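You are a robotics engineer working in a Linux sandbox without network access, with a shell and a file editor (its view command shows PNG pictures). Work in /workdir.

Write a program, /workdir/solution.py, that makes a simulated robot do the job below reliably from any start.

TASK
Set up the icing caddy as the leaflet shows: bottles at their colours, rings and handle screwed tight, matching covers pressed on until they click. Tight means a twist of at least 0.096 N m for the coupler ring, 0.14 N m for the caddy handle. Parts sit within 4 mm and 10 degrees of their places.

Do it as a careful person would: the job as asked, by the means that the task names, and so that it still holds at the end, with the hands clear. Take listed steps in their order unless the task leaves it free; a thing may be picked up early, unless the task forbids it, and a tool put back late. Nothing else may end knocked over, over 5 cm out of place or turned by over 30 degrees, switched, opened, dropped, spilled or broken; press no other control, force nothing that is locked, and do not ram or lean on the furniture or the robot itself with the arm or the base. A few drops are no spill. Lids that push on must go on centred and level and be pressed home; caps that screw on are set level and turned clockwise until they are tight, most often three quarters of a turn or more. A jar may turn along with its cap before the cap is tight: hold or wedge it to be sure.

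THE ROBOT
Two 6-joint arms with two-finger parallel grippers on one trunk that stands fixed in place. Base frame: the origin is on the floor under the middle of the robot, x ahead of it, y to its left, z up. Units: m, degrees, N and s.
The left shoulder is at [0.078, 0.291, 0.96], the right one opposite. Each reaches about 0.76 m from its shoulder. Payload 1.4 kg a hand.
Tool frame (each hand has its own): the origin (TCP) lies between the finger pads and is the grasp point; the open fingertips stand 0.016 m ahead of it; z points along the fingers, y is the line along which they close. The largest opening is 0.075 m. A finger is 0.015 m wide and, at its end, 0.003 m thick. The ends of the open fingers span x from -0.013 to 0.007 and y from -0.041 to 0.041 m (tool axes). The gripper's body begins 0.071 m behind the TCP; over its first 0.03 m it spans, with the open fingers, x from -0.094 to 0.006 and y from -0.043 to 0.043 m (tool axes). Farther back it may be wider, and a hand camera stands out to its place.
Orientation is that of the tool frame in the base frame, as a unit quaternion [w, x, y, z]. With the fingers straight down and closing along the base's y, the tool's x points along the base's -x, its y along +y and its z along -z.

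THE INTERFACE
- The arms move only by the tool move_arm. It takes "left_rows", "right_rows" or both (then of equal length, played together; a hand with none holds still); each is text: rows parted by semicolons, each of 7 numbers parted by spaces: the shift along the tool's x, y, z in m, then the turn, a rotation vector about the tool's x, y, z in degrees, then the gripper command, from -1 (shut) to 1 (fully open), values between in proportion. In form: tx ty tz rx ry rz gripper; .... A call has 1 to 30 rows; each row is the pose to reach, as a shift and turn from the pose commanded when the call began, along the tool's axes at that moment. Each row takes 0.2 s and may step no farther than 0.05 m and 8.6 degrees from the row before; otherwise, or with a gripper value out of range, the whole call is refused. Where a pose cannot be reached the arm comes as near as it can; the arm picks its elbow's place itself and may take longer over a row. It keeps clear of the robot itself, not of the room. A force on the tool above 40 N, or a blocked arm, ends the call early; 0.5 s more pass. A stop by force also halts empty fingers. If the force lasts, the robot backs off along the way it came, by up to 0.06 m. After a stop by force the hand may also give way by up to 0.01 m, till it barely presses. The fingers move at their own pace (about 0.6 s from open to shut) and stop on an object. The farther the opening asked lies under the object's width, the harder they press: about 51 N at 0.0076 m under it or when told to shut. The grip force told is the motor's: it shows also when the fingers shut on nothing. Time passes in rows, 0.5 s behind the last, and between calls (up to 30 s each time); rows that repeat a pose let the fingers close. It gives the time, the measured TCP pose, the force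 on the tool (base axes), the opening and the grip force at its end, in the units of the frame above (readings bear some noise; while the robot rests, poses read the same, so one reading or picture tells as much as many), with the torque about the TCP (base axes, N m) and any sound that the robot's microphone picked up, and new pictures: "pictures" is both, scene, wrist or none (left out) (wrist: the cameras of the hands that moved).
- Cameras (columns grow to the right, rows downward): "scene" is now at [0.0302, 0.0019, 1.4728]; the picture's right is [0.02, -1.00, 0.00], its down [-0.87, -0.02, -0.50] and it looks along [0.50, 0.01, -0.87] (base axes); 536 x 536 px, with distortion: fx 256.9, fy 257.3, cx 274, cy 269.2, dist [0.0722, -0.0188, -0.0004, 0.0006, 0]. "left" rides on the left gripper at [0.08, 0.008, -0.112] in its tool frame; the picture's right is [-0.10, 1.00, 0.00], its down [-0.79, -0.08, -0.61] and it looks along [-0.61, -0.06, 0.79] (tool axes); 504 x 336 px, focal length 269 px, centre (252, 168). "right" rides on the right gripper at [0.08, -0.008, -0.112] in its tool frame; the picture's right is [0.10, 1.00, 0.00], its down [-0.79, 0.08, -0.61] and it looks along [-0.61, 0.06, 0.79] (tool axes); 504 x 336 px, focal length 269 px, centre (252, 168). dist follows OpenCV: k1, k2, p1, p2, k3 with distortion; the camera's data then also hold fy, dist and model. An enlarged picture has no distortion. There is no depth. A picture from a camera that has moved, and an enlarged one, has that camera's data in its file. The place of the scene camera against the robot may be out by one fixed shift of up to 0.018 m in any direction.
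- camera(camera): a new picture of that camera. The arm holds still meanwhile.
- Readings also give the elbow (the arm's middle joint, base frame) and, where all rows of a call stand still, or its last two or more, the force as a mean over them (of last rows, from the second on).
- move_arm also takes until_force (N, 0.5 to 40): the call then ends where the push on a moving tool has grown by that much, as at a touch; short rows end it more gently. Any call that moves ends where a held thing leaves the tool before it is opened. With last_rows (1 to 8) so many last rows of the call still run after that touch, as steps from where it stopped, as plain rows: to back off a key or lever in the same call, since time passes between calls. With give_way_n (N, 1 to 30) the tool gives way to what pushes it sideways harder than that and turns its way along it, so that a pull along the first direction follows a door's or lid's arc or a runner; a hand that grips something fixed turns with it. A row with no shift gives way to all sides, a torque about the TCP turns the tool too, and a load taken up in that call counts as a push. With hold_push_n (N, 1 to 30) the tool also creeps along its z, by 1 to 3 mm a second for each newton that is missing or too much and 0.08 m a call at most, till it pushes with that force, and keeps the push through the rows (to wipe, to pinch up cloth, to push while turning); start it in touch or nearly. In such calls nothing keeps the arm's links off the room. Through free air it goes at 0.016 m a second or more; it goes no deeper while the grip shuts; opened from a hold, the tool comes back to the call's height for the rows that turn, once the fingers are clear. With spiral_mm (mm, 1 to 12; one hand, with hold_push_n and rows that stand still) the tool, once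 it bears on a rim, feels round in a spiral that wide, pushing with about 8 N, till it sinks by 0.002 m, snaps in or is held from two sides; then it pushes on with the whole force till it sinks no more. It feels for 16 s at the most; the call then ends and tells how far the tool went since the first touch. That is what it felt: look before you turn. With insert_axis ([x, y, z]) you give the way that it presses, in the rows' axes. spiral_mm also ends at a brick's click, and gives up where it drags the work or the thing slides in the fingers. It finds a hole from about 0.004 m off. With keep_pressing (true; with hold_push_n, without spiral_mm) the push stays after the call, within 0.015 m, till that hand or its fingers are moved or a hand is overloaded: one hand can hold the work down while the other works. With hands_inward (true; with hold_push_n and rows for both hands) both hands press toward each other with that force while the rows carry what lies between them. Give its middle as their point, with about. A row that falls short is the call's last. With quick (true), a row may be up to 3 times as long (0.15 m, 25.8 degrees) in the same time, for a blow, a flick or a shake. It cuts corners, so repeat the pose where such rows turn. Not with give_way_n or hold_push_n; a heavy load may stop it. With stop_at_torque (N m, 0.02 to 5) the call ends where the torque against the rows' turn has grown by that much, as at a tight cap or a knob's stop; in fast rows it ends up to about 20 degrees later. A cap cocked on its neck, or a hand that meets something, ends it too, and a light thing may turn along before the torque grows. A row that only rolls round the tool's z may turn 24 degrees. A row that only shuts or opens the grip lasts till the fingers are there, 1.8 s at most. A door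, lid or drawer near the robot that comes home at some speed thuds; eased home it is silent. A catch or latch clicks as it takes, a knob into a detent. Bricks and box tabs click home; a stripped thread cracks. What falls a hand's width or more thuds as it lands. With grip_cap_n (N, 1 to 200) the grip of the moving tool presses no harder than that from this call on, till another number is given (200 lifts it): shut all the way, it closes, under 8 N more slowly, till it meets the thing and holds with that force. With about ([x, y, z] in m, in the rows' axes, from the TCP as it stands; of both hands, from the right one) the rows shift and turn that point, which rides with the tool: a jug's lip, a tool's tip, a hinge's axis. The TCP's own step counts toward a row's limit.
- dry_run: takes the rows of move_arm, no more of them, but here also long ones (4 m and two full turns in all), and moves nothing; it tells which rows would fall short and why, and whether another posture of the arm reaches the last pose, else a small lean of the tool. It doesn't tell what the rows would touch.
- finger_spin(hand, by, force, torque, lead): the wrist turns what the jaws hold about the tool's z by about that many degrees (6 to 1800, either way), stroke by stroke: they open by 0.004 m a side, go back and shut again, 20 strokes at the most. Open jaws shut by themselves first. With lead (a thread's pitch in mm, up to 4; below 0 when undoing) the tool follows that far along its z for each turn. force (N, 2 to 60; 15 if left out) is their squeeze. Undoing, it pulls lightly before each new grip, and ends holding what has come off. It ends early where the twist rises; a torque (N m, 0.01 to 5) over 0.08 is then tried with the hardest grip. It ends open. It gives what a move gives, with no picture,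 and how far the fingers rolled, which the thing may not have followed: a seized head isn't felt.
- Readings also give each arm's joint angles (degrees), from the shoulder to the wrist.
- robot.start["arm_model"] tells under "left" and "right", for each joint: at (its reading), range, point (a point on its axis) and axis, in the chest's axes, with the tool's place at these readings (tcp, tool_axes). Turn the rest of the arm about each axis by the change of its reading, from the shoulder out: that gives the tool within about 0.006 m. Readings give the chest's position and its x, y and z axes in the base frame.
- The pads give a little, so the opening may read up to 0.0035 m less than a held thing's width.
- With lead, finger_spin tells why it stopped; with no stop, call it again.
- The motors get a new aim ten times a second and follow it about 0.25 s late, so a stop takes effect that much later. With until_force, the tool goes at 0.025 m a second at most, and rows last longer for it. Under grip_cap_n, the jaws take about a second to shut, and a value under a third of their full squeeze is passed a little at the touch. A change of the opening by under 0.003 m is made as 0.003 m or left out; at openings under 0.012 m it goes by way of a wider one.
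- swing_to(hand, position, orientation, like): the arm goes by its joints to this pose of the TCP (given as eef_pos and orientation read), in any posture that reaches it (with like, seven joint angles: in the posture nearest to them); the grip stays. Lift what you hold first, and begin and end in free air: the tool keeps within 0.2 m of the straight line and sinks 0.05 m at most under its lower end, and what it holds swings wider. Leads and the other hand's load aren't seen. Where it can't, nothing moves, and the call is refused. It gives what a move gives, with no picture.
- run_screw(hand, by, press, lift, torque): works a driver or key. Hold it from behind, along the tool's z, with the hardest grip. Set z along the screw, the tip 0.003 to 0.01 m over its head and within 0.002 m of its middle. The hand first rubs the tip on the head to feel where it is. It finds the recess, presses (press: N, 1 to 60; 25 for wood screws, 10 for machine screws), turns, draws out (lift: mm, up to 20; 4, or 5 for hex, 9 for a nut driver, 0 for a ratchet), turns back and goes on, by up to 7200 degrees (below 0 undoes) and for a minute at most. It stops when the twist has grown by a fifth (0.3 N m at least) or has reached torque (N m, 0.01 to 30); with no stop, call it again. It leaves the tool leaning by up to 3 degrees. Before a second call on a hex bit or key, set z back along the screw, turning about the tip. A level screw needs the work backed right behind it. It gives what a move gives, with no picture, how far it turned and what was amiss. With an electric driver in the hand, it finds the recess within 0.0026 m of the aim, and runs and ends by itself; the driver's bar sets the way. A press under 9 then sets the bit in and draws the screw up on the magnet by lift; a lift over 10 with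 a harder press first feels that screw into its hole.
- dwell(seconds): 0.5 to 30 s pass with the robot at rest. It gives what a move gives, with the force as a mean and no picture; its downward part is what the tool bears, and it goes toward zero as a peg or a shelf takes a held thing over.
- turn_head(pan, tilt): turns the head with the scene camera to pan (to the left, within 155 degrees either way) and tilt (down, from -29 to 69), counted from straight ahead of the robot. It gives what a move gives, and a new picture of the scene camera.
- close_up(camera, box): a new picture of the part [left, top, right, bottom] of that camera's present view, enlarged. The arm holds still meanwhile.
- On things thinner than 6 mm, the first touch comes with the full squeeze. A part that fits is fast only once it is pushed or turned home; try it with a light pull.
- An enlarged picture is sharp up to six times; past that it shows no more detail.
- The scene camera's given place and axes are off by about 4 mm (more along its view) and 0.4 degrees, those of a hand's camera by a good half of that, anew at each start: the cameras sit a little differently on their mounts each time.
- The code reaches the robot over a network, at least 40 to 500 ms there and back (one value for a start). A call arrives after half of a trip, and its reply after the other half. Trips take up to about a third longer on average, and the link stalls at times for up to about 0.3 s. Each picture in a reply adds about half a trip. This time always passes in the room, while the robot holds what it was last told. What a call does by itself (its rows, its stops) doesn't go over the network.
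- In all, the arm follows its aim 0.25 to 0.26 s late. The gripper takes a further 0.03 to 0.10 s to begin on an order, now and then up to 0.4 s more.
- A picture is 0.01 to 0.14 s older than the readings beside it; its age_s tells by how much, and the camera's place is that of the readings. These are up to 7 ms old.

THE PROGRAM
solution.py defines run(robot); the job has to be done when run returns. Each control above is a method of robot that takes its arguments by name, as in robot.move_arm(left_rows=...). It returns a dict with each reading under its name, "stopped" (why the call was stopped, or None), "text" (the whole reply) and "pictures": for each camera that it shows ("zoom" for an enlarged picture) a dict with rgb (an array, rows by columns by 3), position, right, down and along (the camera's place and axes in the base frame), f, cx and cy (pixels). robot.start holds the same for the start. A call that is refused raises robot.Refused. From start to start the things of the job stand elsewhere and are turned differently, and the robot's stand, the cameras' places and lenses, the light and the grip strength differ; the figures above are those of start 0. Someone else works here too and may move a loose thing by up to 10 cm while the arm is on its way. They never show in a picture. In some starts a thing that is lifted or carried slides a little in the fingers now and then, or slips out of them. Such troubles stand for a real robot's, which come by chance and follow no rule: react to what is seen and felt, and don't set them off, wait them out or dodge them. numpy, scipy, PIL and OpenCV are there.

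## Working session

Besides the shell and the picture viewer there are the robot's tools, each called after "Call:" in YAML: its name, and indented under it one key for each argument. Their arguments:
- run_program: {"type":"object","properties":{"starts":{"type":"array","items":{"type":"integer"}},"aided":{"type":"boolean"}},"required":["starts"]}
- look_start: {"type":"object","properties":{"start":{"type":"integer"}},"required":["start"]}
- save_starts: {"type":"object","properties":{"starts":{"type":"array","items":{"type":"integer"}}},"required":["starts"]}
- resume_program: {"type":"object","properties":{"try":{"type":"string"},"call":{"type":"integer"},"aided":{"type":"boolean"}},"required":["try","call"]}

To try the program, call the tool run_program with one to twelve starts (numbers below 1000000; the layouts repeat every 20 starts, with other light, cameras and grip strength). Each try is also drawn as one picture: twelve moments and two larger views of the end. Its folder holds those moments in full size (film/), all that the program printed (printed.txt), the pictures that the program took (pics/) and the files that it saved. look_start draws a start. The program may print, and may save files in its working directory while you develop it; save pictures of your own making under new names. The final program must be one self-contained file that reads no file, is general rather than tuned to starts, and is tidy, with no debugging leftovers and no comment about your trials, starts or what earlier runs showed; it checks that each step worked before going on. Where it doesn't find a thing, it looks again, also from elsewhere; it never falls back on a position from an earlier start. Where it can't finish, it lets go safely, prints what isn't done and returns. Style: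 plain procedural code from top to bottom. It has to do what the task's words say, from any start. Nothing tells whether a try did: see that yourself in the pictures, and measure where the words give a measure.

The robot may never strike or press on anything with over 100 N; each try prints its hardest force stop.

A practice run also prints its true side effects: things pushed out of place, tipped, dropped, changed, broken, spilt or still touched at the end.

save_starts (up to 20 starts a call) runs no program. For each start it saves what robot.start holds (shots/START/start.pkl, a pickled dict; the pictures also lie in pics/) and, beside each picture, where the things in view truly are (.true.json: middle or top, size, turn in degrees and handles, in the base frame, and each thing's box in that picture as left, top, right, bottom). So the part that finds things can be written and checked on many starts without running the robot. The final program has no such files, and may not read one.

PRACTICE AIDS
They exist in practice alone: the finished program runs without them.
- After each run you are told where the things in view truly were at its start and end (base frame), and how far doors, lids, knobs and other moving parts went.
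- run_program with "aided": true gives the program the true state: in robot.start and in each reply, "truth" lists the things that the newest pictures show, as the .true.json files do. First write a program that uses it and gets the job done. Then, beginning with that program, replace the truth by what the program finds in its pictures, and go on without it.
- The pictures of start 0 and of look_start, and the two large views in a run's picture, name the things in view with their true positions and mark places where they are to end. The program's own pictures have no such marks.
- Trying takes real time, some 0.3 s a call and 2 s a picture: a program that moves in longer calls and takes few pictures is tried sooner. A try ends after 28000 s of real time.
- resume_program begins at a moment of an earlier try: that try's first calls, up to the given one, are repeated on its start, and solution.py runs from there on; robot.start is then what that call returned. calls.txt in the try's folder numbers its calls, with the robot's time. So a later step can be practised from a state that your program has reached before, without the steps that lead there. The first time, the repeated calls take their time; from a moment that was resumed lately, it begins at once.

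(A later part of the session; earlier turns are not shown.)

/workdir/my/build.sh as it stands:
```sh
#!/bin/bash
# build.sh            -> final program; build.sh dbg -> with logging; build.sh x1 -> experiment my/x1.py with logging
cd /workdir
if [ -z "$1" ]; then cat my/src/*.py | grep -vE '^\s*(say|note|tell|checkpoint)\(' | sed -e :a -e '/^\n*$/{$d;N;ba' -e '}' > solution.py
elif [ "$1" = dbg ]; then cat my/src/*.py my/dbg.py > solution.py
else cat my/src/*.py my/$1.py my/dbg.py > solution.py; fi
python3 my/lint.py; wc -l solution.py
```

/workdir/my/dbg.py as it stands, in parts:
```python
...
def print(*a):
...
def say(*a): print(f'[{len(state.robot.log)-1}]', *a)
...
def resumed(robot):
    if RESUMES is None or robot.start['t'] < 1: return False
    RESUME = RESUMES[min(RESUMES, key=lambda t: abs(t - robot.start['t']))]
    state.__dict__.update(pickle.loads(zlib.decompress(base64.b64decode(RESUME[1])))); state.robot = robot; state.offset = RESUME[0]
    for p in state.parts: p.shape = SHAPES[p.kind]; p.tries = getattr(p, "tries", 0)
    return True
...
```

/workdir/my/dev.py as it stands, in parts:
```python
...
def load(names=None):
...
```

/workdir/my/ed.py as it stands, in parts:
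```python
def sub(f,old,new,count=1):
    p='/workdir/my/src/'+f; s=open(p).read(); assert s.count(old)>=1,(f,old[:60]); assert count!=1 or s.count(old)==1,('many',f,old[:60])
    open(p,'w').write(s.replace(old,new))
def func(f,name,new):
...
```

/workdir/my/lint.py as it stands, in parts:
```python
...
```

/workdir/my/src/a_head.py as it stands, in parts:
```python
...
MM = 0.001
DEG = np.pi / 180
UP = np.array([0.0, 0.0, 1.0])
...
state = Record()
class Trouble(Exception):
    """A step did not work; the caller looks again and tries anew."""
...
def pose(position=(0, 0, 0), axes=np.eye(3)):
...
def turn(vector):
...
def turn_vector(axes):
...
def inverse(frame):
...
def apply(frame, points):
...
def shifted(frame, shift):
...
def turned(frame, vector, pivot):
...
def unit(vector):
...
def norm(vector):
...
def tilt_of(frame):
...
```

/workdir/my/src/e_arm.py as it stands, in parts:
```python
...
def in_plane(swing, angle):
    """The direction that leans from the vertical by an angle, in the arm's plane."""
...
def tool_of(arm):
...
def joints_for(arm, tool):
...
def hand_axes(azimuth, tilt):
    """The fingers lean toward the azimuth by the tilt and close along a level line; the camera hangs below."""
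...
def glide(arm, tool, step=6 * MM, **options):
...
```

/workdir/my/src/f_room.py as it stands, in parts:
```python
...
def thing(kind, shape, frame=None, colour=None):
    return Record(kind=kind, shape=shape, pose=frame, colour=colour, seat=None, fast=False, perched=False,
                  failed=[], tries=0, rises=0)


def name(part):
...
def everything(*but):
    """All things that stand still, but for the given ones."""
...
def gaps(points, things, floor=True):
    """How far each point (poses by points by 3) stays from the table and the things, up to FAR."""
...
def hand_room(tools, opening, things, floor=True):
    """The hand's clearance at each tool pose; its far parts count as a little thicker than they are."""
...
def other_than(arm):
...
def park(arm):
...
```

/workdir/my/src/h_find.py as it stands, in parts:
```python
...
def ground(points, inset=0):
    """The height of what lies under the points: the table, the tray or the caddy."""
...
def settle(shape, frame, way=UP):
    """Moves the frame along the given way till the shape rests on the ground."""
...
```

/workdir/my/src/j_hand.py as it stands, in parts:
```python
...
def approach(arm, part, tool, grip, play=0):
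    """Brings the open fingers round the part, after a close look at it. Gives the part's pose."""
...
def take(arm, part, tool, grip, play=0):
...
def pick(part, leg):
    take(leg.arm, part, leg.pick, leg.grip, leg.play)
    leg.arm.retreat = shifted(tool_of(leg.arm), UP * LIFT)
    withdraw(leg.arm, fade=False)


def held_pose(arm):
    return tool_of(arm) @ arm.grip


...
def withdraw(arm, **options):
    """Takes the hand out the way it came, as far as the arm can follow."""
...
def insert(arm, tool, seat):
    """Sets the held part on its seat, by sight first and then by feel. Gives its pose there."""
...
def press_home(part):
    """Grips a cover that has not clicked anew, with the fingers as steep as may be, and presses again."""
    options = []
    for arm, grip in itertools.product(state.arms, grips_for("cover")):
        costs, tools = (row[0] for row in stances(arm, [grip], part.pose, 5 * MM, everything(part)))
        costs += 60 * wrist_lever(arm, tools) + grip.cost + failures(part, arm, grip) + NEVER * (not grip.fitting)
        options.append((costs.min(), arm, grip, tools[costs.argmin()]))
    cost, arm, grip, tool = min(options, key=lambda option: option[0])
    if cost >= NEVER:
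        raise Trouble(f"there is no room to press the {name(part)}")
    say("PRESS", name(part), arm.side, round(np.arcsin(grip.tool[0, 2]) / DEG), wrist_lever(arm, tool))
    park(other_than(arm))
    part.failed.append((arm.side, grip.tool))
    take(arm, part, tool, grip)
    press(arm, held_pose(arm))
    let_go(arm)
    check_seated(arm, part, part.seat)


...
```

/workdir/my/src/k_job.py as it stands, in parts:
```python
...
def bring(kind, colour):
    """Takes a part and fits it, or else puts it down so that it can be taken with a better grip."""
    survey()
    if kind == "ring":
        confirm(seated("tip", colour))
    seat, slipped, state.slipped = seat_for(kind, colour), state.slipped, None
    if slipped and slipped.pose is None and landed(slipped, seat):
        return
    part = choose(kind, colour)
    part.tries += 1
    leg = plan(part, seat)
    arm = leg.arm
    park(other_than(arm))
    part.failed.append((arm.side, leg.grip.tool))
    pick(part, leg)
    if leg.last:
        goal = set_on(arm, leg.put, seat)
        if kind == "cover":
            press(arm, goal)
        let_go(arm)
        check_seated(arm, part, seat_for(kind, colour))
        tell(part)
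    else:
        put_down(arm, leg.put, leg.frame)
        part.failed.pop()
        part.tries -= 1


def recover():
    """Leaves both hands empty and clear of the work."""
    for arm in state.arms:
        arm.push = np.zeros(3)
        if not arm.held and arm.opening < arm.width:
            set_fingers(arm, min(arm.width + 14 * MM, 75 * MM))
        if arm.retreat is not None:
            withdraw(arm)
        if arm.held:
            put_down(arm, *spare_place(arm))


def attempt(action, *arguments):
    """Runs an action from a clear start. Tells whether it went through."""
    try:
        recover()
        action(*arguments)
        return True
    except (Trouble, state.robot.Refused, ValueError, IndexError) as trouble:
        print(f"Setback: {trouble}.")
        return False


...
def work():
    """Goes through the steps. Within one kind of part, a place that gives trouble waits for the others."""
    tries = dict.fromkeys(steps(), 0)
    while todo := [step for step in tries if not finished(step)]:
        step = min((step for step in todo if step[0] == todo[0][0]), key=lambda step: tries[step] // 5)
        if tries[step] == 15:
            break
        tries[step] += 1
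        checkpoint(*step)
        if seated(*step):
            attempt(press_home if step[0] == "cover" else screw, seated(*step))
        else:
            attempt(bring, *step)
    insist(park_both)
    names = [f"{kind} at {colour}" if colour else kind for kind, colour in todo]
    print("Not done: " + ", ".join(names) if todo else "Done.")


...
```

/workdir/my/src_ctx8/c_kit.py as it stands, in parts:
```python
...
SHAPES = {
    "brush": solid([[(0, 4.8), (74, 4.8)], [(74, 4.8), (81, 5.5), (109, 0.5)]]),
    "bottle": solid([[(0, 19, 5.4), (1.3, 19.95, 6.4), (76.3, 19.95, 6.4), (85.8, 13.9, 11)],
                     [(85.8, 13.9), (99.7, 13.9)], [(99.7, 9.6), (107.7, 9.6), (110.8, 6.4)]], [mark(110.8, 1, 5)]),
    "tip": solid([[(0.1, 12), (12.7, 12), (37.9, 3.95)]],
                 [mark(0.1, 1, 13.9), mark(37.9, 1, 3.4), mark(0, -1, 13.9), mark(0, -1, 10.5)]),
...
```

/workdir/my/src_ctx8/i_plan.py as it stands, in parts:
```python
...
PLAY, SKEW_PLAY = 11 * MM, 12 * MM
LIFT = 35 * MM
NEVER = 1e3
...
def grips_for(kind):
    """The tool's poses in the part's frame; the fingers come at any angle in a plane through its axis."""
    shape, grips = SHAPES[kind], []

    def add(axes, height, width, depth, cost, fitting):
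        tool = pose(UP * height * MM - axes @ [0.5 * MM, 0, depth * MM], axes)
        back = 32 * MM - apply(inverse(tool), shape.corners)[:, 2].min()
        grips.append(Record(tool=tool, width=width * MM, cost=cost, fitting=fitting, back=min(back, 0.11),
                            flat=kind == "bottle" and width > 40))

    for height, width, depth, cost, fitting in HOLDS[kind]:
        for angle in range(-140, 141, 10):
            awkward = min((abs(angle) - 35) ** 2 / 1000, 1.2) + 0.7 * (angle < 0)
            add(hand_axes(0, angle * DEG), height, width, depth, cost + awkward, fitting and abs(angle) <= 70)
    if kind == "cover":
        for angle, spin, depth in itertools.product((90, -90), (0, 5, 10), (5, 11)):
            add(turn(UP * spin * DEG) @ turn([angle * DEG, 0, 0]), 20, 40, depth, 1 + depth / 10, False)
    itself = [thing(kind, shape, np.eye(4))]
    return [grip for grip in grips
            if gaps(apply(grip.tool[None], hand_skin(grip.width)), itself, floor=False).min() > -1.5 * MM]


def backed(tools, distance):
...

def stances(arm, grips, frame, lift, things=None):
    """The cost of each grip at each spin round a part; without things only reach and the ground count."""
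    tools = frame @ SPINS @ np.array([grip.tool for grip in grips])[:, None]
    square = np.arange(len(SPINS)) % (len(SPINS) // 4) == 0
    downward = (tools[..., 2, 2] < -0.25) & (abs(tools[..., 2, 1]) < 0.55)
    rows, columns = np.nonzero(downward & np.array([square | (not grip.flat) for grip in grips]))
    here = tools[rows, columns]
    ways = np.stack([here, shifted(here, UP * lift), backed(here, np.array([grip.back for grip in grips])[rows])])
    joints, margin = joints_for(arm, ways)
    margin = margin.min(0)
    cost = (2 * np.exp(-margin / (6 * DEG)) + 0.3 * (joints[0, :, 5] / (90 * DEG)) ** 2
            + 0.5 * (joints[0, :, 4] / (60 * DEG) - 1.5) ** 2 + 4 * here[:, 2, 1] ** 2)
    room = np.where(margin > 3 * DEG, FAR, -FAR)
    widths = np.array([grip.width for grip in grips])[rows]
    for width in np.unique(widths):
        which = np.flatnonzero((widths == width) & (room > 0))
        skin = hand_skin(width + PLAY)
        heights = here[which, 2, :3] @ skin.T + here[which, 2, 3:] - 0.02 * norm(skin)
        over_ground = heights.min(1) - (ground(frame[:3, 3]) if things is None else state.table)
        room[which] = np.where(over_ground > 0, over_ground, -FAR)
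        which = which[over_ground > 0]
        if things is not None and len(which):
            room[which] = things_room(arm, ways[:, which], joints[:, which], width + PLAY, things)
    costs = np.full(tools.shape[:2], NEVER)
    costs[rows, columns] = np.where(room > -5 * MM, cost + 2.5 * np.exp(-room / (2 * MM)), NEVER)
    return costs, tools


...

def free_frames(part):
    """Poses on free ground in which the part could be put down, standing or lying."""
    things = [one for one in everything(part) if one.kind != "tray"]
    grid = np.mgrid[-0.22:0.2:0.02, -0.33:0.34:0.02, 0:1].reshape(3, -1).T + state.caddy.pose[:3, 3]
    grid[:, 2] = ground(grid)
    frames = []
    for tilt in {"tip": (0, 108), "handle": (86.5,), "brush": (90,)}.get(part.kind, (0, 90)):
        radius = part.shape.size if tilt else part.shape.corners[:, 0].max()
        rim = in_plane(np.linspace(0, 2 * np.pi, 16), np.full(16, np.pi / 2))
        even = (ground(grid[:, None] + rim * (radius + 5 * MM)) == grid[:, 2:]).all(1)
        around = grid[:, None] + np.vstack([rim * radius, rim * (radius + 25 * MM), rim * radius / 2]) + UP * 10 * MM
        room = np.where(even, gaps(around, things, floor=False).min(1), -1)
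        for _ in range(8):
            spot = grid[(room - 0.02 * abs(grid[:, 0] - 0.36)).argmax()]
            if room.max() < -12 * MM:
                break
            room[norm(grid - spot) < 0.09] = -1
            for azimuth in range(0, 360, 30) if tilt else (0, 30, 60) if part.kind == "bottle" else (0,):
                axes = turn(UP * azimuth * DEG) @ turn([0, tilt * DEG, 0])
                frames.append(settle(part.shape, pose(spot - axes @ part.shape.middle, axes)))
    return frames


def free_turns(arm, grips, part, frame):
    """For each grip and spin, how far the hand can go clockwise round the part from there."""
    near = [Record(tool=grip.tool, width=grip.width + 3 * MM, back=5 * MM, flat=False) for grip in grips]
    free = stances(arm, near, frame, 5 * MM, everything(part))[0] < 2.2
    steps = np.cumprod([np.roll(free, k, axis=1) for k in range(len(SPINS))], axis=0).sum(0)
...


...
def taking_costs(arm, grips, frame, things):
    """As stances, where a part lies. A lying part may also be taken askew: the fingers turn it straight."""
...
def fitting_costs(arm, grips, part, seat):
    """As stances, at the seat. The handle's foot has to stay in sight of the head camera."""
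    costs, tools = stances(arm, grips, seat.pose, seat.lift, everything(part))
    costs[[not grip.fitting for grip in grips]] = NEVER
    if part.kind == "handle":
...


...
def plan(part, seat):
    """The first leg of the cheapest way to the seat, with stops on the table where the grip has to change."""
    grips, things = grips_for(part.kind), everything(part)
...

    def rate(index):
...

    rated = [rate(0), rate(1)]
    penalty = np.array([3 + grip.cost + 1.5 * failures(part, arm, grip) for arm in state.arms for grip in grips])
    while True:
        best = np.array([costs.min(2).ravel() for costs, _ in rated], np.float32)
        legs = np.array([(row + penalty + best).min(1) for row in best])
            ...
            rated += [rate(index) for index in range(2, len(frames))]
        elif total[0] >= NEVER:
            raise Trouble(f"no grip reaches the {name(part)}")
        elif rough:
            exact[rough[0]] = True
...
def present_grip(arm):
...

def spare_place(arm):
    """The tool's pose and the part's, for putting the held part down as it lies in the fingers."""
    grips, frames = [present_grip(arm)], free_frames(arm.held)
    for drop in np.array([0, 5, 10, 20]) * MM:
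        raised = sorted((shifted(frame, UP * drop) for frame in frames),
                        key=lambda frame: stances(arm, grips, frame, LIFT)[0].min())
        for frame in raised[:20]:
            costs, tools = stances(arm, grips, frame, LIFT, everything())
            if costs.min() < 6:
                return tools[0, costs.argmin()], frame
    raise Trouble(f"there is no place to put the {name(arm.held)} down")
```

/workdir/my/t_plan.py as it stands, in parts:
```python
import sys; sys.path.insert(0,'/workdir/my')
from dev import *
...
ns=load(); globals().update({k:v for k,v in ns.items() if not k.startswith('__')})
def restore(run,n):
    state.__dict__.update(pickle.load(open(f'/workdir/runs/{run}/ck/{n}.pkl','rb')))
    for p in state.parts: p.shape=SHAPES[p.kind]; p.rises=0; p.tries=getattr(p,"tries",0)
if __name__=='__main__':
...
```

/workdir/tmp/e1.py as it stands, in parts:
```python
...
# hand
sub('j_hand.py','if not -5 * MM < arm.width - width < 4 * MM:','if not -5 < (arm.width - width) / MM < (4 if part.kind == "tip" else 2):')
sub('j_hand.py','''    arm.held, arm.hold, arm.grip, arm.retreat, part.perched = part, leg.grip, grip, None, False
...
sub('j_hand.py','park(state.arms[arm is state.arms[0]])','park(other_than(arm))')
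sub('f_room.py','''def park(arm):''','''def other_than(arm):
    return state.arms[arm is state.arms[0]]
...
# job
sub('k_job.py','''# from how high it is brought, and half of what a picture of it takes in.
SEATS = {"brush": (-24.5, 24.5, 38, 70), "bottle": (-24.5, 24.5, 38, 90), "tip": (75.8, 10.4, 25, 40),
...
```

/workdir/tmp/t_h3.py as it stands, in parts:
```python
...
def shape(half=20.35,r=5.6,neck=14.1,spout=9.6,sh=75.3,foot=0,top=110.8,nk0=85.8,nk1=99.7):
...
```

```bash
cd /workdir && cat > tmp/e2.py <<'E'
import sys,re; sys.path.insert(0,'/workdir/my')
from ed import *
sub('i_plan.py','LIFT = 35 * MM','LIFT = 35 * MM * UP')
for f in ('j_hand.py',):
    p='/workdir/my/src/'+f; s=open(p).read(); open(p,'w').write(s.replace('UP * LIFT','LIFT'))
sub('i_plan.py','def stances(arm, grips, frame, lift, things=None):','def stances(arm, grips, frame, onward, things=None):')
sub('i_plan.py','shifted(here, UP * lift)','shifted(here, onward)')
sub('i_plan.py','stances(arm, near, frame, 5 * MM,','stances(arm, near, frame, 5 * MM * UP,')
sub('i_plan.py','seat.pose, seat.lift, everything','seat.pose, seat.lift * UP, everything')
sub('j_hand.py','[grip], part.pose, 5 * MM,','[grip], part.pose, 5 * MM * UP,')
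sub('i_plan.py','''def free_frames(part):
    """Poses on free ground in which the part could be put down, standing or lying."""''','''def free_frames(part, tilts=None):
    """Poses on free ground in which the part could be put down, standing or lying, or at the given tilts."""''')
sub('i_plan.py','''for tilt in {"tip": (0, 108)''','''for tilt in tilts or {"tip": (0, 108)''')
func('i_plan.py','spare_place','''
def spare_place(arm):
    """The tool's pose and the part's, for putting the held part down as it lies in the fingers, at worst aslant."""
    grips = [present_grip(arm)]
    for tilts in (None, (70, 110), (45, 135), (20, 0, 180)):
        frames = free_frames(arm.held, tilts)
        for drop in np.array([0, 5, 10, 20]) * MM:
            raised = sorted((shifted(frame, UP * drop) for frame in frames),
                            key=lambda frame: stances(arm, grips, frame, LIFT)[0].min())
            for frame in raised[:20]:
                costs, tools = stances(arm, grips, frame, LIFT, everything())
                if costs.min() < 6:
                    return tools[0, costs.argmin()], frame
    raise Trouble(f"there is no place to put the {name(arm.held)} down")


PUSHERS = [Record(tool=backed(pose(axes=hand_axes(0, tilt * DEG) @ turn(UP * roll * DEG)), 16 * MM),
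                  width=0, back=45 * MM, flat=False) for tilt in range(10, 61, 5) for roll in range(-40, 41, 20)]


def ease_at(part, frame):
    """What it would cost to take the part if it lay there, flat on a side; with no grip, how far off it is."""
    axis, across = frame[:3, 2], np.cross(UP, frame[:3, 2])
    if norm(across) > 0.5:
        frame = pose(frame[:3, 3], np.column_stack([np.cross(unit(across), axis), unit(across), axis]))
    frame, grips = settle(part.shape, frame), grips_for(part.kind)
    cost = min(taking_costs(arm, grips, frame, everything(part))[0].min() for arm in state.arms)
    return min(cost, 8) + 30 * abs(norm([frame[0, 3] - 0.06, abs(frame[1, 3]) - 0.3]) - 0.42)


def best_shove(part):
    """The arm, the hand's stance and the push that bring a part to where it is easier to take."""
    things, skin, middle = everything(part), apply(part.pose, part.shape.skin), apply(part.pose, part.shape.middle)
    point = middle + UP * (np.clip(middle[2] - ground(middle), 12 * MM, 18 * MM) + ground(middle) - middle[2])
    run_up, options = 18 * MM, []
    for way in in_plane(np.arange(0, 360, 30) * DEG, np.full(12, np.pi / 2)):
        start = pose(point + way * (((skin - middle) @ way).min() - run_up))
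        # A round part is pushed lengthwise, lest it roll off; a bottle crosswise, so that it falls on a side.
        crosswise = abs(way @ np.cross(UP, part.pose[:3, 2])) * (-1 if part.kind == "bottle" else 1)
        worst = 0
        for length in np.array([25, 50, 75]) * MM:
            on_table = (abs(apply(inverse(state.tray.pose), middle + way * length)[:2]) < [0.26, 0.35]).all()
            if not on_table or gaps(skin[None] + way * length + UP * 3 * MM, things, floor=False).min() < 0:
                break
            push = way * (length + run_up)
            rated = [stances(arm, PUSHERS, start, push, things) for arm in state.arms]
            worst, tools = np.maximum(worst, [costs for costs, _ in rated]), rated[0][1]
            for side, index, spin in zip(*np.nonzero(worst < NEVER)):
                way_in = backed(tools[index, spin], np.array([0, 15, 30]) * MM)
                if hand_room(way_in, 20 * MM, [part], floor=False).min() < 3 * MM:
                    worst[side, index, spin] = NEVER
            if worst.min() >= NEVER:
                break
            side, index, spin = np.unravel_index(worst.argmin(), worst.shape)
            cost = worst.min() + ease_at(part, shifted(part.pose, way * length)) + 2 * crosswise
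            cost += 2 * sum(way @ earlier > 0.8 for earlier in part.shoves)
            options.append((cost, state.arms[side], PUSHERS[index], tools[index, spin], push))
    if not options:
        raise Trouble(f"neither a grip nor a push reaches the {name(part)}")
    say("SHOVE", name(part), [(round(o[0], 1), o[1].side, (o[4] / MM).round()[:2].tolist()) for o in sorted(options, key=lambda o: o[0])[:4]])
    return min(options, key=lambda option: option[0])[1:]
''')
sub('i_plan.py','''    """The first leg of the cheapest way to the seat, with stops on the table where the grip has to change."""''',
'''    """The first leg of the cheapest way to the seat, with stops on the table where the grip has to change, if any."""''')
sub('i_plan.py','''    rated = [rate(0), rate(1)]
''','''    rated = [rate(0), rate(1)]
    if rated[1][0].min() >= NEVER:
        raise Trouble(f"there is no room to fit the {name(part)}")
''')
sub('i_plan.py','''        elif total[0] >= NEVER:
            raise Trouble(f"no grip reaches the {name(part)}")
''','''        elif total[0] >= NEVER:
            return None
''')
sub('f_room.py','failed=[], tries=0,','failed=[], shoves=[], tries=0,')
sub('j_hand.py','''def held_pose(arm):''','''def shove(part):
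    """Pushes a part that no grip reaches along the ground with the fingertips."""
    arm, stance, tool, push = best_shove(part)
    part.shoves.append(unit(push))
    park(other_than(arm))
    approach(arm, part, tool, stance)
    glide(arm, shifted(tool_of(arm), push), 4 * MM, fade=False)
    part.pose, part.perched, arm.retreat = shifted(part.pose, 0.7 * push), False, backed(tool_of(arm), stance.back)
    withdraw(arm)


def held_pose(arm):''')
sub('k_job.py','''    leg = plan(part, seat)
''','''    leg = plan(part, seat)
    if leg is None:
        shove(part)
        return
''')
E
python3 tmp/e2.py && sed -i 's/p.tries=getattr(p,"tries",0)/p.tries=getattr(p,"tries",0); p.shoves=getattr(p,"shoves",[])/' my/t_plan.py && sed -i 's/p.tries = getattr(p, "tries", 0)/p.tries = getattr(p, "tries", 0); p.shoves = getattr(p, "shoves", [])/' my/dbg.py && my/build.sh dbg && python3 tmp/mkfail.py 030_start34 359 bottle blue >/dev/null; cat > tmp/t_sh.py <<'E'
import sys; sys.path.insert(0,'/workdir/my')
from t_plan import *
ns['say']=print
for f in sys.argv[1:]:
    d,part,seat=pickle.load(open(f,'rb')); state.__dict__.update(d); t=time.time()
    for p in state.parts: p.shoves=[]
    print(f,apply(part.pose,part.shape.middle)*1e3)
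    for k in range(3):
        try:
            if plan(part,seat): break
            arm,st,tool,push=best_shove(part); print('  ',np.degrees(joints_for(arm,tool)[0]),np.degrees(np.arccos(-tool[2,2])),tool[2,1],time.time()-t)
            part.pose=shifted(part.pose,push-unit(push)*.018)
        except Trouble as e: print(e); break
E
python3 tmp/t_sh.py tmp/fail_1_tip_blue.pkl tmp/fail_17_cover_yellow.pkl tmp/fail_start34_bottle_3.pkl
```

```text
undefined experiment in run
2077 solution.py
tmp/fail_1_tip_blue.pkl [658.8 -33.3 768.9]
SHOVE tip [(np.float64(16.8), 'right', [-21.0, 37.0]), (np.float64(17.4), 'right', [22.0, -37.0]), (np.float64(17.8), 'right', [0.0, 43.0]), (np.float64(18.0), 'right', [-0.0, -43.0])]
   [ 21.9  73.6  43.6  18.2  84.3 -25.8] 45.000000000000014 -0.24184476264797528 3.6705105304718018
SHOVE tip [(np.float64(17.3), 'right', [0.0, 43.0]), (np.float64(18.0), 'left', [-0.0, -43.0]), (np.float64(19.2), 'right', [0.0, 68.0]), (np.float64(46.7), 'right', [22.0, 37.0])]
   [ 22.2  68.6  53.3  15.5  74.1 -36.5] 45.000000000000014 -0.24184476264797528 8.175400972366333
SHOVE tip [(np.float64(17.2), 'right', [0.0, 43.0]), (np.float64(17.4), 'left', [-0.0, -43.0]), (np.float64(18.0), 'left', [-0.0, -68.0])]
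   [ 24.1  67.9  58.2   5.9  74.1 -33.8] 50.00000000000001 -0.2620026302293849 12.343697309494019
tmp/fail_17_cover_yellow.pkl [695.5 -36.6 780.2]
SHOVE yellow cover [(np.float64(17.7), 'right', [0.0, 68.0]), (np.float64(17.8), 'right', [0.0, 43.0])]
   [ 16.8  67.2  58.9   7.5  68.8 -59. ] 50.0 -0.49240387650610407 1.7133591175079346
SHOVE yellow cover [(np.float64(17.8), 'left', [-0.0, -43.0])]
   [ 18.4  72.9  45.8  14.5  69.9 -37.9] 50.00000000000001 0.2620026302293849 3.2684566974639893
SHOVE yellow cover [(np.float64(17.5), 'right', [0.0, 43.0]), (np.float64(20.3), 'left', [-0.0, -43.0])]
   [ 22.5  68.5  57.    4.7  84.3 -44.8] 50.0 -0.49240387650610407 4.962386846542358
tmp/fail_start34_bottle_3.pkl [277.2 131.3 784.4]
SHOVE blue bottle [(np.float64(-0.7), 'right', [47.0, -81.0]), (np.float64(-0.2), 'right', [-0.0, -93.0]), (np.float64(0.0), 'right', [34.0, -59.0]), (np.float64(0.2), 'right', [-0.0, -68.0])]
   [ 66.4  47.4  84.4  20.4  78.5 -20.7] 29.999999999999993 0.0 27.04288649559021
PLAN blue bottle right 110 16.0 2 [  58.   48.   78.   54.   69. -100.] [ 46.  24. 123.  17.  76. -42.]
```

```bash
cd /workdir && cat > tmp/t_map.py <<'E'
import sys; sys.path.insert(0,'/workdir/my')
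from t_plan import *
d,part,seat=pickle.load(open(sys.argv[1],'rb')); state.__dict__.update(d)
print('tray',state.tray.pose[:3,3]*1e3,'leaflet',state.leaflet.pose[:3,3]*1e3,np.degrees(turn_vector(state.leaflet.pose[:3,:3])))
for p in state.parts:
    if not p.seat and p.pose is not None: print(name(p),apply(p.pose,p.shape.middle)*1e3,round(np.degrees(tilt_of(p.pose))),round(np.degrees(np.arctan2(p.pose[1,2],p.pose[0,2]))))
grips=grips_for(part.kind)
for label,things in (('all',everything(part)),('fixed',[t for t in everything(part) if t.kind not in SHAPES or t.seat])):
  print(label)
  for dx in (0,-20,-40):
    print(dx,[round(min(99,min(taking_costs(a,grips,shifted(part.pose,np.array([dx,dy,0])*MM),things)[0].min() for a in state.arms))) for dy in (200,150,100,50,25,0,-25,-50,-75,-100,-150)])
  mid=apply(part.pose,part.shape.middle)
  print('turn',[round(min(99,min(taking_costs(a,grips,turned(part.pose,UP*k*DEG,mid),things)[0].min() for a in state.arms))) for k in range(0,360,15)])
E
python3 tmp/t_map.py tmp/fail_17_cover_yellow.pkl; python3 tmp/t_map.py tmp/fail_1_tip_blue.pkl
```

```text
tray [496.8  86.1 776.1] leaflet [704.2  80.1 768.1] [-0.7 29.5  2.8]
yellow cover [695.5 -36.6 780.2] 88 -89
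green cover [ 550.4 -229.   796.1] 0 114
blue cover [539.  -92.8 792.1] 88 -62
handle [423.2 381.2 857.1] 0 44
all
0 [99, 99, 99, 99, 99, 99, 99, 3, 3, 3, 2]
-20 [3, 5, 6, 6, 6, 1, 5, 3, 2, 0, 0]
-40 [2, 2, 3, 4, 5, 0, 0, 0, 0, 0, 0]
turn [99, 99, 99, 99, 99, 99, 3, 99, 99, 99, 99, 99, 1, 99, 99, 99, 99, 99, 2, 4, 5, 1, 2, 99]
fixed
0 [99, 99, 99, 99, 5, 4, 1, 0, 0, 0, 0]
-20 [3, 5, 6, 4, 3, 1, 0, 0, 0, 0, 0]
-40 [2, 2, 3, 4, 3, 0, 0, 0, 0, 0, 0]
turn [4, 1, 4, 99, 99, 5, 3, 2, 5, 99, 99, 4, 1, 1, 4, 5, 99, 4, 1, 0, 0, 1, 2, 4]
tray [495.6  20.8 771.4] leaflet [695.7  13.8 763.3] [-0.1 29.5  0.5]
red cover [ 549.8 -232.2  791.4] 0 -138
yellow cover [ 614.2 -139.7  786.9] 89 -117
green cover [ 549.4 -292.1  791.4] 0 174
blue cover [ 601.1 -208.4  787.1] 89 -123
handle [423.1 318.6 852.4] 0 44
tip [658.8 -33.3 768.9] 108 -13
ring [ 480.9 -112.1  779.7] 0 150
ring [ 496.5 -172.1  779.7] 0 149
ring [ 480.2 -232.1  779.7] 0 139
ring [ 479.7 -292.1  779.7] 0 126
all
0 [1, 99, 99, 99, 99, 99, 99, 99, 99, 5, 5]
-20 [1, 1, 99, 99, 99, 99, 5, 13, 99, 10, 99]
-40 [99, 99, 99, 99, 99, 99, 99, 99, 99, 99, 99]
turn [99, 99, 99, 99, 99, 99, 99, 99, 99, 99, 99, 99, 99, 4, 5, 1, 1, 2, 5, 99, 99, 99, 99, 99]
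fixed
0 [1, 99, 99, 99, 99, 99, 99, 99, 99, 1, 1]
-20 [1, 1, 99, 99, 99, 99, 5, 5, 2, 2, 1]
-40 [99, 99, 99, 99, 99, 99, 99, 99, 99, 99, 99]
turn [99, 99, 99, 99, 99, 99, 99, 99, 99, 99, 99, 99, 99, 4, 5, 1, 1, 2, 5, 6, 99, 99, 99, 99]
```

```bash
cd /workdir && cat > tmp/e3.py <<'E'
import sys,re; sys.path.insert(0,'/workdir/my')
from ed import *
sub('i_plan.py','range(-140, 141, 10)','range(-160, 161, 10)')
sub('k_job.py','''    if leg is None:
        shove(part)
''','''    if leg is None:
        if kind != "bottle" and any(one.kind == kind and not one.seat and not one.tries for one in state.parts):
            raise Trouble(f"no grip reaches the {name(part)} yet")
        shove(part)
''')
sub('k_job.py','tries[step] == 15','tries[step] == 20')
E
python3 tmp/e3.py; my/build.sh dbg; python3 tmp/t_map.py tmp/fail_1_tip_blue.pkl | tail -10; python3 tmp/t_sh.py tmp/fail_1_tip_blue.pkl
```

```text
undefined experiment in run
2079 solution.py
all
0 [0, 0, 4, 99, 99, 99, 99, 4, 17, 4, 5]
-20 [1, 1, 99, 99, 99, 99, 5, 5, 99, 13, 99]
-40 [99, 99, 99, 99, 99, 99, 99, 99, 99, 99, 99]
turn [99, 4, 4, 1, 1, 4, 99, 99, 99, 99, 99, 99, 99, 4, 5, 1, 1, 2, 5, 99, 99, 99, 99, 99]
fixed
0 [0, 0, 4, 99, 99, 99, 99, 4, 4, 1, 0]
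-20 [1, 1, 99, 99, 99, 99, 5, 5, 2, 1, 1]
-40 [99, 99, 99, 99, 99, 99, 99, 99, 99, 99, 99]
turn [99, 4, 4, 1, 1, 4, 99, 99, 99, 99, 99, 99, 99, 4, 5, 1, 1, 2, 5, 6, 99, 99, 99, 99]
tmp/fail_1_tip_blue.pkl [658.8 -33.3 768.9]
SHOVE tip [(np.float64(16.8), 'right', [-21.0, 37.0]), (np.float64(17.4), 'right', [22.0, -37.0]), (np.float64(17.8), 'right', [0.0, 43.0]), (np.float64(18.0), 'right', [-0.0, -43.0])]
   [ 21.9  73.6  43.6  18.2  84.3 -25.8] 45.000000000000014 -0.24184476264797528 3.882864475250244
SHOVE tip [(np.float64(17.3), 'right', [0.0, 43.0]), (np.float64(18.0), 'left', [-0.0, -43.0]), (np.float64(19.2), 'right', [0.0, 68.0]), (np.float64(46.7), 'right', [22.0, 37.0])]
   [ 22.2  68.6  53.3  15.5  74.1 -36.5] 45.000000000000014 -0.24184476264797528 8.442421674728394
SHOVE tip [(np.float64(17.2), 'right', [0.0, 43.0]), (np.float64(17.4), 'left', [-0.0, -43.0]), (np.float64(18.0), 'left', [-0.0, -68.0])]
   [ 24.1  67.9  58.2   5.9  74.1 -33.8] 50.00000000000001 -0.2620026302293849 12.642388343811035
```

```bash
cd /workdir && cat > tmp/e4.py <<'E'
import sys,re; sys.path.insert(0,'/workdir/my')
from ed import *
sub('i_plan.py','''def ease_at(part, frame):''','''def pushed(part, shift):
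    """Where a push takes a part; a lying tip rolls round its point."""
    across = np.cross(UP, part.pose[:3, 2])
    sideways = shift @ across * (part.kind == "tip")
    rolled = turned(part.pose, -UP * np.arctan(sideways / (35 * MM)), apply(part.pose, UP * 54 * MM))
    return shifted(rolled, shift - sideways * across)


def ease_at(part, frame):''')
sub('i_plan.py','''        # A round part is pushed lengthwise, lest it roll off; a bottle crosswise, so that it falls on a side.
        crosswise = abs(way @ np.cross(UP, part.pose[:3, 2])) * (-1 if part.kind == "bottle" else 1)
''','''        # A part that could roll off is pushed lengthwise; a bottle crosswise, so that it falls on a side.
        crosswise = abs(way @ np.cross(UP, part.pose[:3, 2])) * {"bottle": -1, "tip": 0}.get(part.kind, 1)
''')
sub('i_plan.py','''            on_table = (abs(apply(inverse(state.tray.pose), middle + way * length)[:2]) < [0.26, 0.35]).all()
            if not on_table or gaps(skin[None] + way * length + UP * 3 * MM, things, floor=False).min() < 0:
''','''            end = pushed(part, way * length)
            on_table = (abs((inverse(state.tray.pose) @ end)[:2, 3]) < [0.26, 0.35]).all()
            if not on_table or gaps(apply(end[None], part.shape.skin) + UP * 3 * MM, things, floor=False).min() < 0:
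''')
sub('i_plan.py','ease_at(part, shifted(part.pose, way * length))','ease_at(part, end)')
sub('j_hand.py','shifted(part.pose, 0.7 * push)','pushed(part, 0.7 * push)')
E
python3 tmp/e4.py; my/build.sh dbg; sed -i 's/shifted(part.pose,push-unit(push)\*.018)/pushed(part,push-unit(push)*.018)/' tmp/t_sh.py; python3 tmp/t_sh.py tmp/fail_1_tip_blue.pkl; cat my/resume.py
```

```text
undefined experiment in run
2088 solution.py
tmp/fail_1_tip_blue.pkl [658.8 -33.3 768.9]
SHOVE tip [(np.float64(8.8), 'right', [-0.0, -43.0]), (np.float64(13.6), 'right', [-0.0, -68.0]), (np.float64(15.7), 'right', [-21.0, 37.0]), (np.float64(16.0), 'right', [22.0, -37.0])]
   [ 25.1  73.9  45.9  12.   74.9 -33.1] 50.00000000000001 -0.2620026302293849 3.7908568382263184
PLAN tip right 150 14.7 2 [23. 74. 40. 22. 94. -2.] [ 59.  71.  46.  24.  70. -24.]
# resume.py RUN N [RUN N ...] : appends the checkpoints to solution.py (chosen by the robot's time)
import sys,pickle,zlib,base64,re,numpy as np
out={}
for run,n in zip(sys.argv[1::2],map(int,sys.argv[2::2])):
    d=pickle.load(open(f'/workdir/runs/{run}/ck/{n}.pkl','rb'))
    t=int(re.search(rf'CHECKPOINT {n} .* t (\d+)',open(f'/workdir/runs/{run}/say.txt').read())[1])
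    out[t]=(n,base64.b64encode(zlib.compress(pickle.dumps(d))))
open('/workdir/solution.py','a').write(f'\nRESUMES = {out!r}\n')
```

```bash
cd /workdir && for r in runs/030_start{11,13,19,26,27,29,5,4,17}; do echo "== $r: $(grep -E 'Setback|EXCEPTION' $r/say.txt | sed 's/Setback: //' | cut -c1-60 | uniq -c | head -12 | sed 's/  */ /g' | tr '\n' ';')"; done; python3 my/lint.py -v | tail -20
```

```text
== runs/030_start11:  1 something is in the way of the right hand.;
== runs/030_start13:  1 the yellow cover does not go on its seat.; 1 the yellow cover lies the other way round.;
== runs/030_start19:  1 the tip is not where it was.;
== runs/030_start26:  1 something is in the way of the left hand.; 1 the green bottle does not go on its seat.; 1 the tip is not where it was.; 1 something is in the way of the right hand.; 1 the red cover lies the other way round.; 2 the handle slipped out of the fingers.;
== runs/030_start27: 
== runs/030_start29:  1 the handle's foot cannot be seen.;
== runs/030_start5:  1 a move is out of reach.; 18 there is no place to put the handle down.;
== runs/030_start4:  1 a move is out of reach.; 14 something is in the way of the left hand.; 1 the green bottle is not where it was.; 26 something is in the way of the left hand.; 1 EXCEPTION (mount if kind == "handle" else insert)(arm, leg.p; 2 EXCEPTION ^^^^; 1 the blue bottle does not go on its seat.;
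== runs/030_start17:  1 the brush is not where it was.; 1 the brush does not go on its seat.; 17 there is no place to put the brush down.;
unused local .0 in genexpr
unused local .0 in genexpr
unused local .0 in genexpr
unused local .0 in genexpr
unused local .0 in genexpr
unused local kind in choose
unused local colour in choose
unused local .0 in genexpr
unused local .0 in genexpr
unused local .0 in genexpr
unused local .0 in genexpr
unused local .0 in genexpr
unused local .0 in genexpr
unused local .0 in genexpr
unused local strip in Logged
unused local s in strip
unused local .0 in genexpr
undefined experiment in run
unused local s in note
unused set()
```

```bash
cd /workdir && for s in 11 26 19 29; do echo == $s; grep -B5 -E 'Setback: (something|the tip is not|the handle.s foot)' runs/030_start$s/say.txt | cut -c1-150; done; echo; grep -B3 -A12 'handle slipped' runs/030_start26/say.txt | cut -c1-140 | head -50
```

```text
== 11
[169]   lower 0.0 1.5 [-3.24  0.56  8.12]
[170]   lower 0.0 4 [-3.81  0.81  7.64]
[171]   lower 29.5 0 [-2.01 -1.07 24.15]
[172]   held 0.5 146 7 [-0.14  0.06  0.08] [-0.09  0.06 -0.19]
[172]   seat 0.7 79 [ 2.18 -0.69  0.07]
Setback: something is in the way of the right hand.
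== 26
[182] PLAN blue bottle left -90 10.4 2 [ 19.  23. 126.  29.  91.   5.] [ 6. 53. 69. 56. 89. 66.]
[186]   part blue bottle 0.66 234 [-1.02 -0.15 -0.38] [ 0.19  0.34 -0.28]
[188]   reach 1 [ 0.71 -0.31  0.24] 0.18
[189]   width 39.5 41.0
[194]   held 0.62 205 1 [ 0.31 -0.39  0.72] [ 0.69  0.04 -0.66]
Setback: something is in the way of the left hand.
--
[453]    TRUTH [([0.432, -0.03, 0.893], -29.0, 0)] believed [436. -20. 906.]
=== CHECKPOINT 453 tip blue t 1349
[456]   caddy 0.79 307 [-0.01  0.   -0.  ] 0.01
[461] PLAN tip left -110 13.4 2 [35. 45. 90. 45. 88. 37.] [ 28.  33. 112.  34.  88.  88.]
[465]   part tip 0.38 69 [-1.02 -0.61  0.57] [-0.11  0.42  0.27]
Setback: the tip is not where it was.
--
[1261]   part red cover 0.61 49 [-4.23 -6.41 -9.06] [-0.01  1.01  0.53]
[1264]   reach 2 [ 4.96 -0.21  6.43] 2.79
[1265]   width 29.0 31.0
[1269]   held 0.59 90 7 [ 1.48 -0.69 -2.12] [ -0.03 -12.43  -0.21]
[1269]   seat 0.71 95 [ 0.33 -0.62  1.81]
Setback: something is in the way of the right hand.
== 19
[244]    TRUTH [([0.516, 0.024, 0.893], -104.0, 0)] believed [518.  12. 904.]
=== CHECKPOINT 244 tip yellow t 665
[247]   caddy 0.76 315 [ 0.   -0.01 -0.  ] -0.01
[252] PLAN tip right 30 4.3 1 [  9.  21. 130.   3. 109.  35.] [26. 37. 76. 35. 88. -3.]
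[255]   part tip 0.19 100 [-1.04 -9.    3.44] [0.03 0.   0.  ]
Setback: the tip is not where it was.
== 29
[1233]   lower 16.0 0 [-2.19  1.   15.06]
[1234]   lower 8.0 0.6 [-1.89  1.98  5.71]
[1235]   lower 0.0 2 [-1.77  2.59 -1.22]
[1236]   caddy 0.8 257 [ 0.08  0.07 -0.  ] 0.06
[1236]   foot 0.33 137 [-3.06  1.4   4.2 ] [  7.81 -11.06   0.  ] [-0.33  0.6   0.  ]
Setback: the handle's foot cannot be seen.

[1441]   reach 1 [-0.37  0.12 -0.62] 0.38
[1442]   width 30.4 30.6
  [1444] STOP stopped in row 5 (left hand): the held thing left the tool; the commanded pose is now the measured one []
Setback: the handle slipped out of the fingers.
=== CHECKPOINT 1445 handle None t 3799
[1448]   caddy 0.78 299 [ 0.01 -0.01  0.  ] -0.01
[1454] search handle 0.59 (array([0.51, 0.21, 0.79]), np.float64(90.0))
[1454] PLAN handle left 130 9.8 2 [12. 63. 60. 15. 84. -6.] [ 65.  62.  65.  11.  73. -19.]
[1458]   part handle 0.56 92 [-1.18  1.82 -1.3 ] [-0.01 -0.03 -1.52]
[1461]   reach 1 [-0.57 -1.16 -0.28] 0.33
[1462]   width 30.4 30.6
[1466]   held 0.74 52 1 [ 2.64 -0.66  0.57] [-0.02  1.4  -0.07]
[1467]   reach 0 [-0.51  1.01 -1.32] 0.3
[1468]   put [ 1.86 -1.74  3.86]
=== CHECKPOINT 1473 handle None t 3878
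[1476]   caddy 0.78 300 [-0.01  0.    0.  ] -0.0
--
[1483]   reach 1 [ 1.15  0.5  -0.81] 0.17
[1484]   width 30.4 30.6
  [1486] STOP stopped in row 6 (right hand): the held thing left the tool; the commanded pose is now the measured one []
Setback: the handle slipped out of the fingers.
=== CHECKPOINT 1487 handle None t 3917
[1491]   caddy 0.78 300 [0.01 0.   0.  ] 0.0
[1497] search handle 0.7 (array([ 0.33, -0.13,  0.78]), np.float64(89.0))
[1497] PLAN handle right 80 10.2 2 [ -1.  27. 122.  32.  81.  73.] [49. 51. 79. 55. 87. 19.]
[1501]   part handle 0.69 160 [-0.11  0.79  0.52] [-1.46 -0.43 -0.57]
[1502]   reach 0 [-1.18  0.53 -0.3 ] 0.14
[1503]   width 14.7 15.0
[1508]   held 0.75 83 1 [ 1.32 -0.04 -0.16] [ 0.03  1.42 -0.28]
[1509]   reach 0 [-0.61 -0.9   0.7 ] 0.28
[1510]   put [0.7  1.3  5.73]
=== CHECKPOINT 1514 handle None t 3994
[1518]   caddy 0.78 300 [0. 0. 0.] -0.0
```

```bash
cd /workdir
my/build.sh dbg
```

```text
undefined experiment in run
2088 solution.py
```

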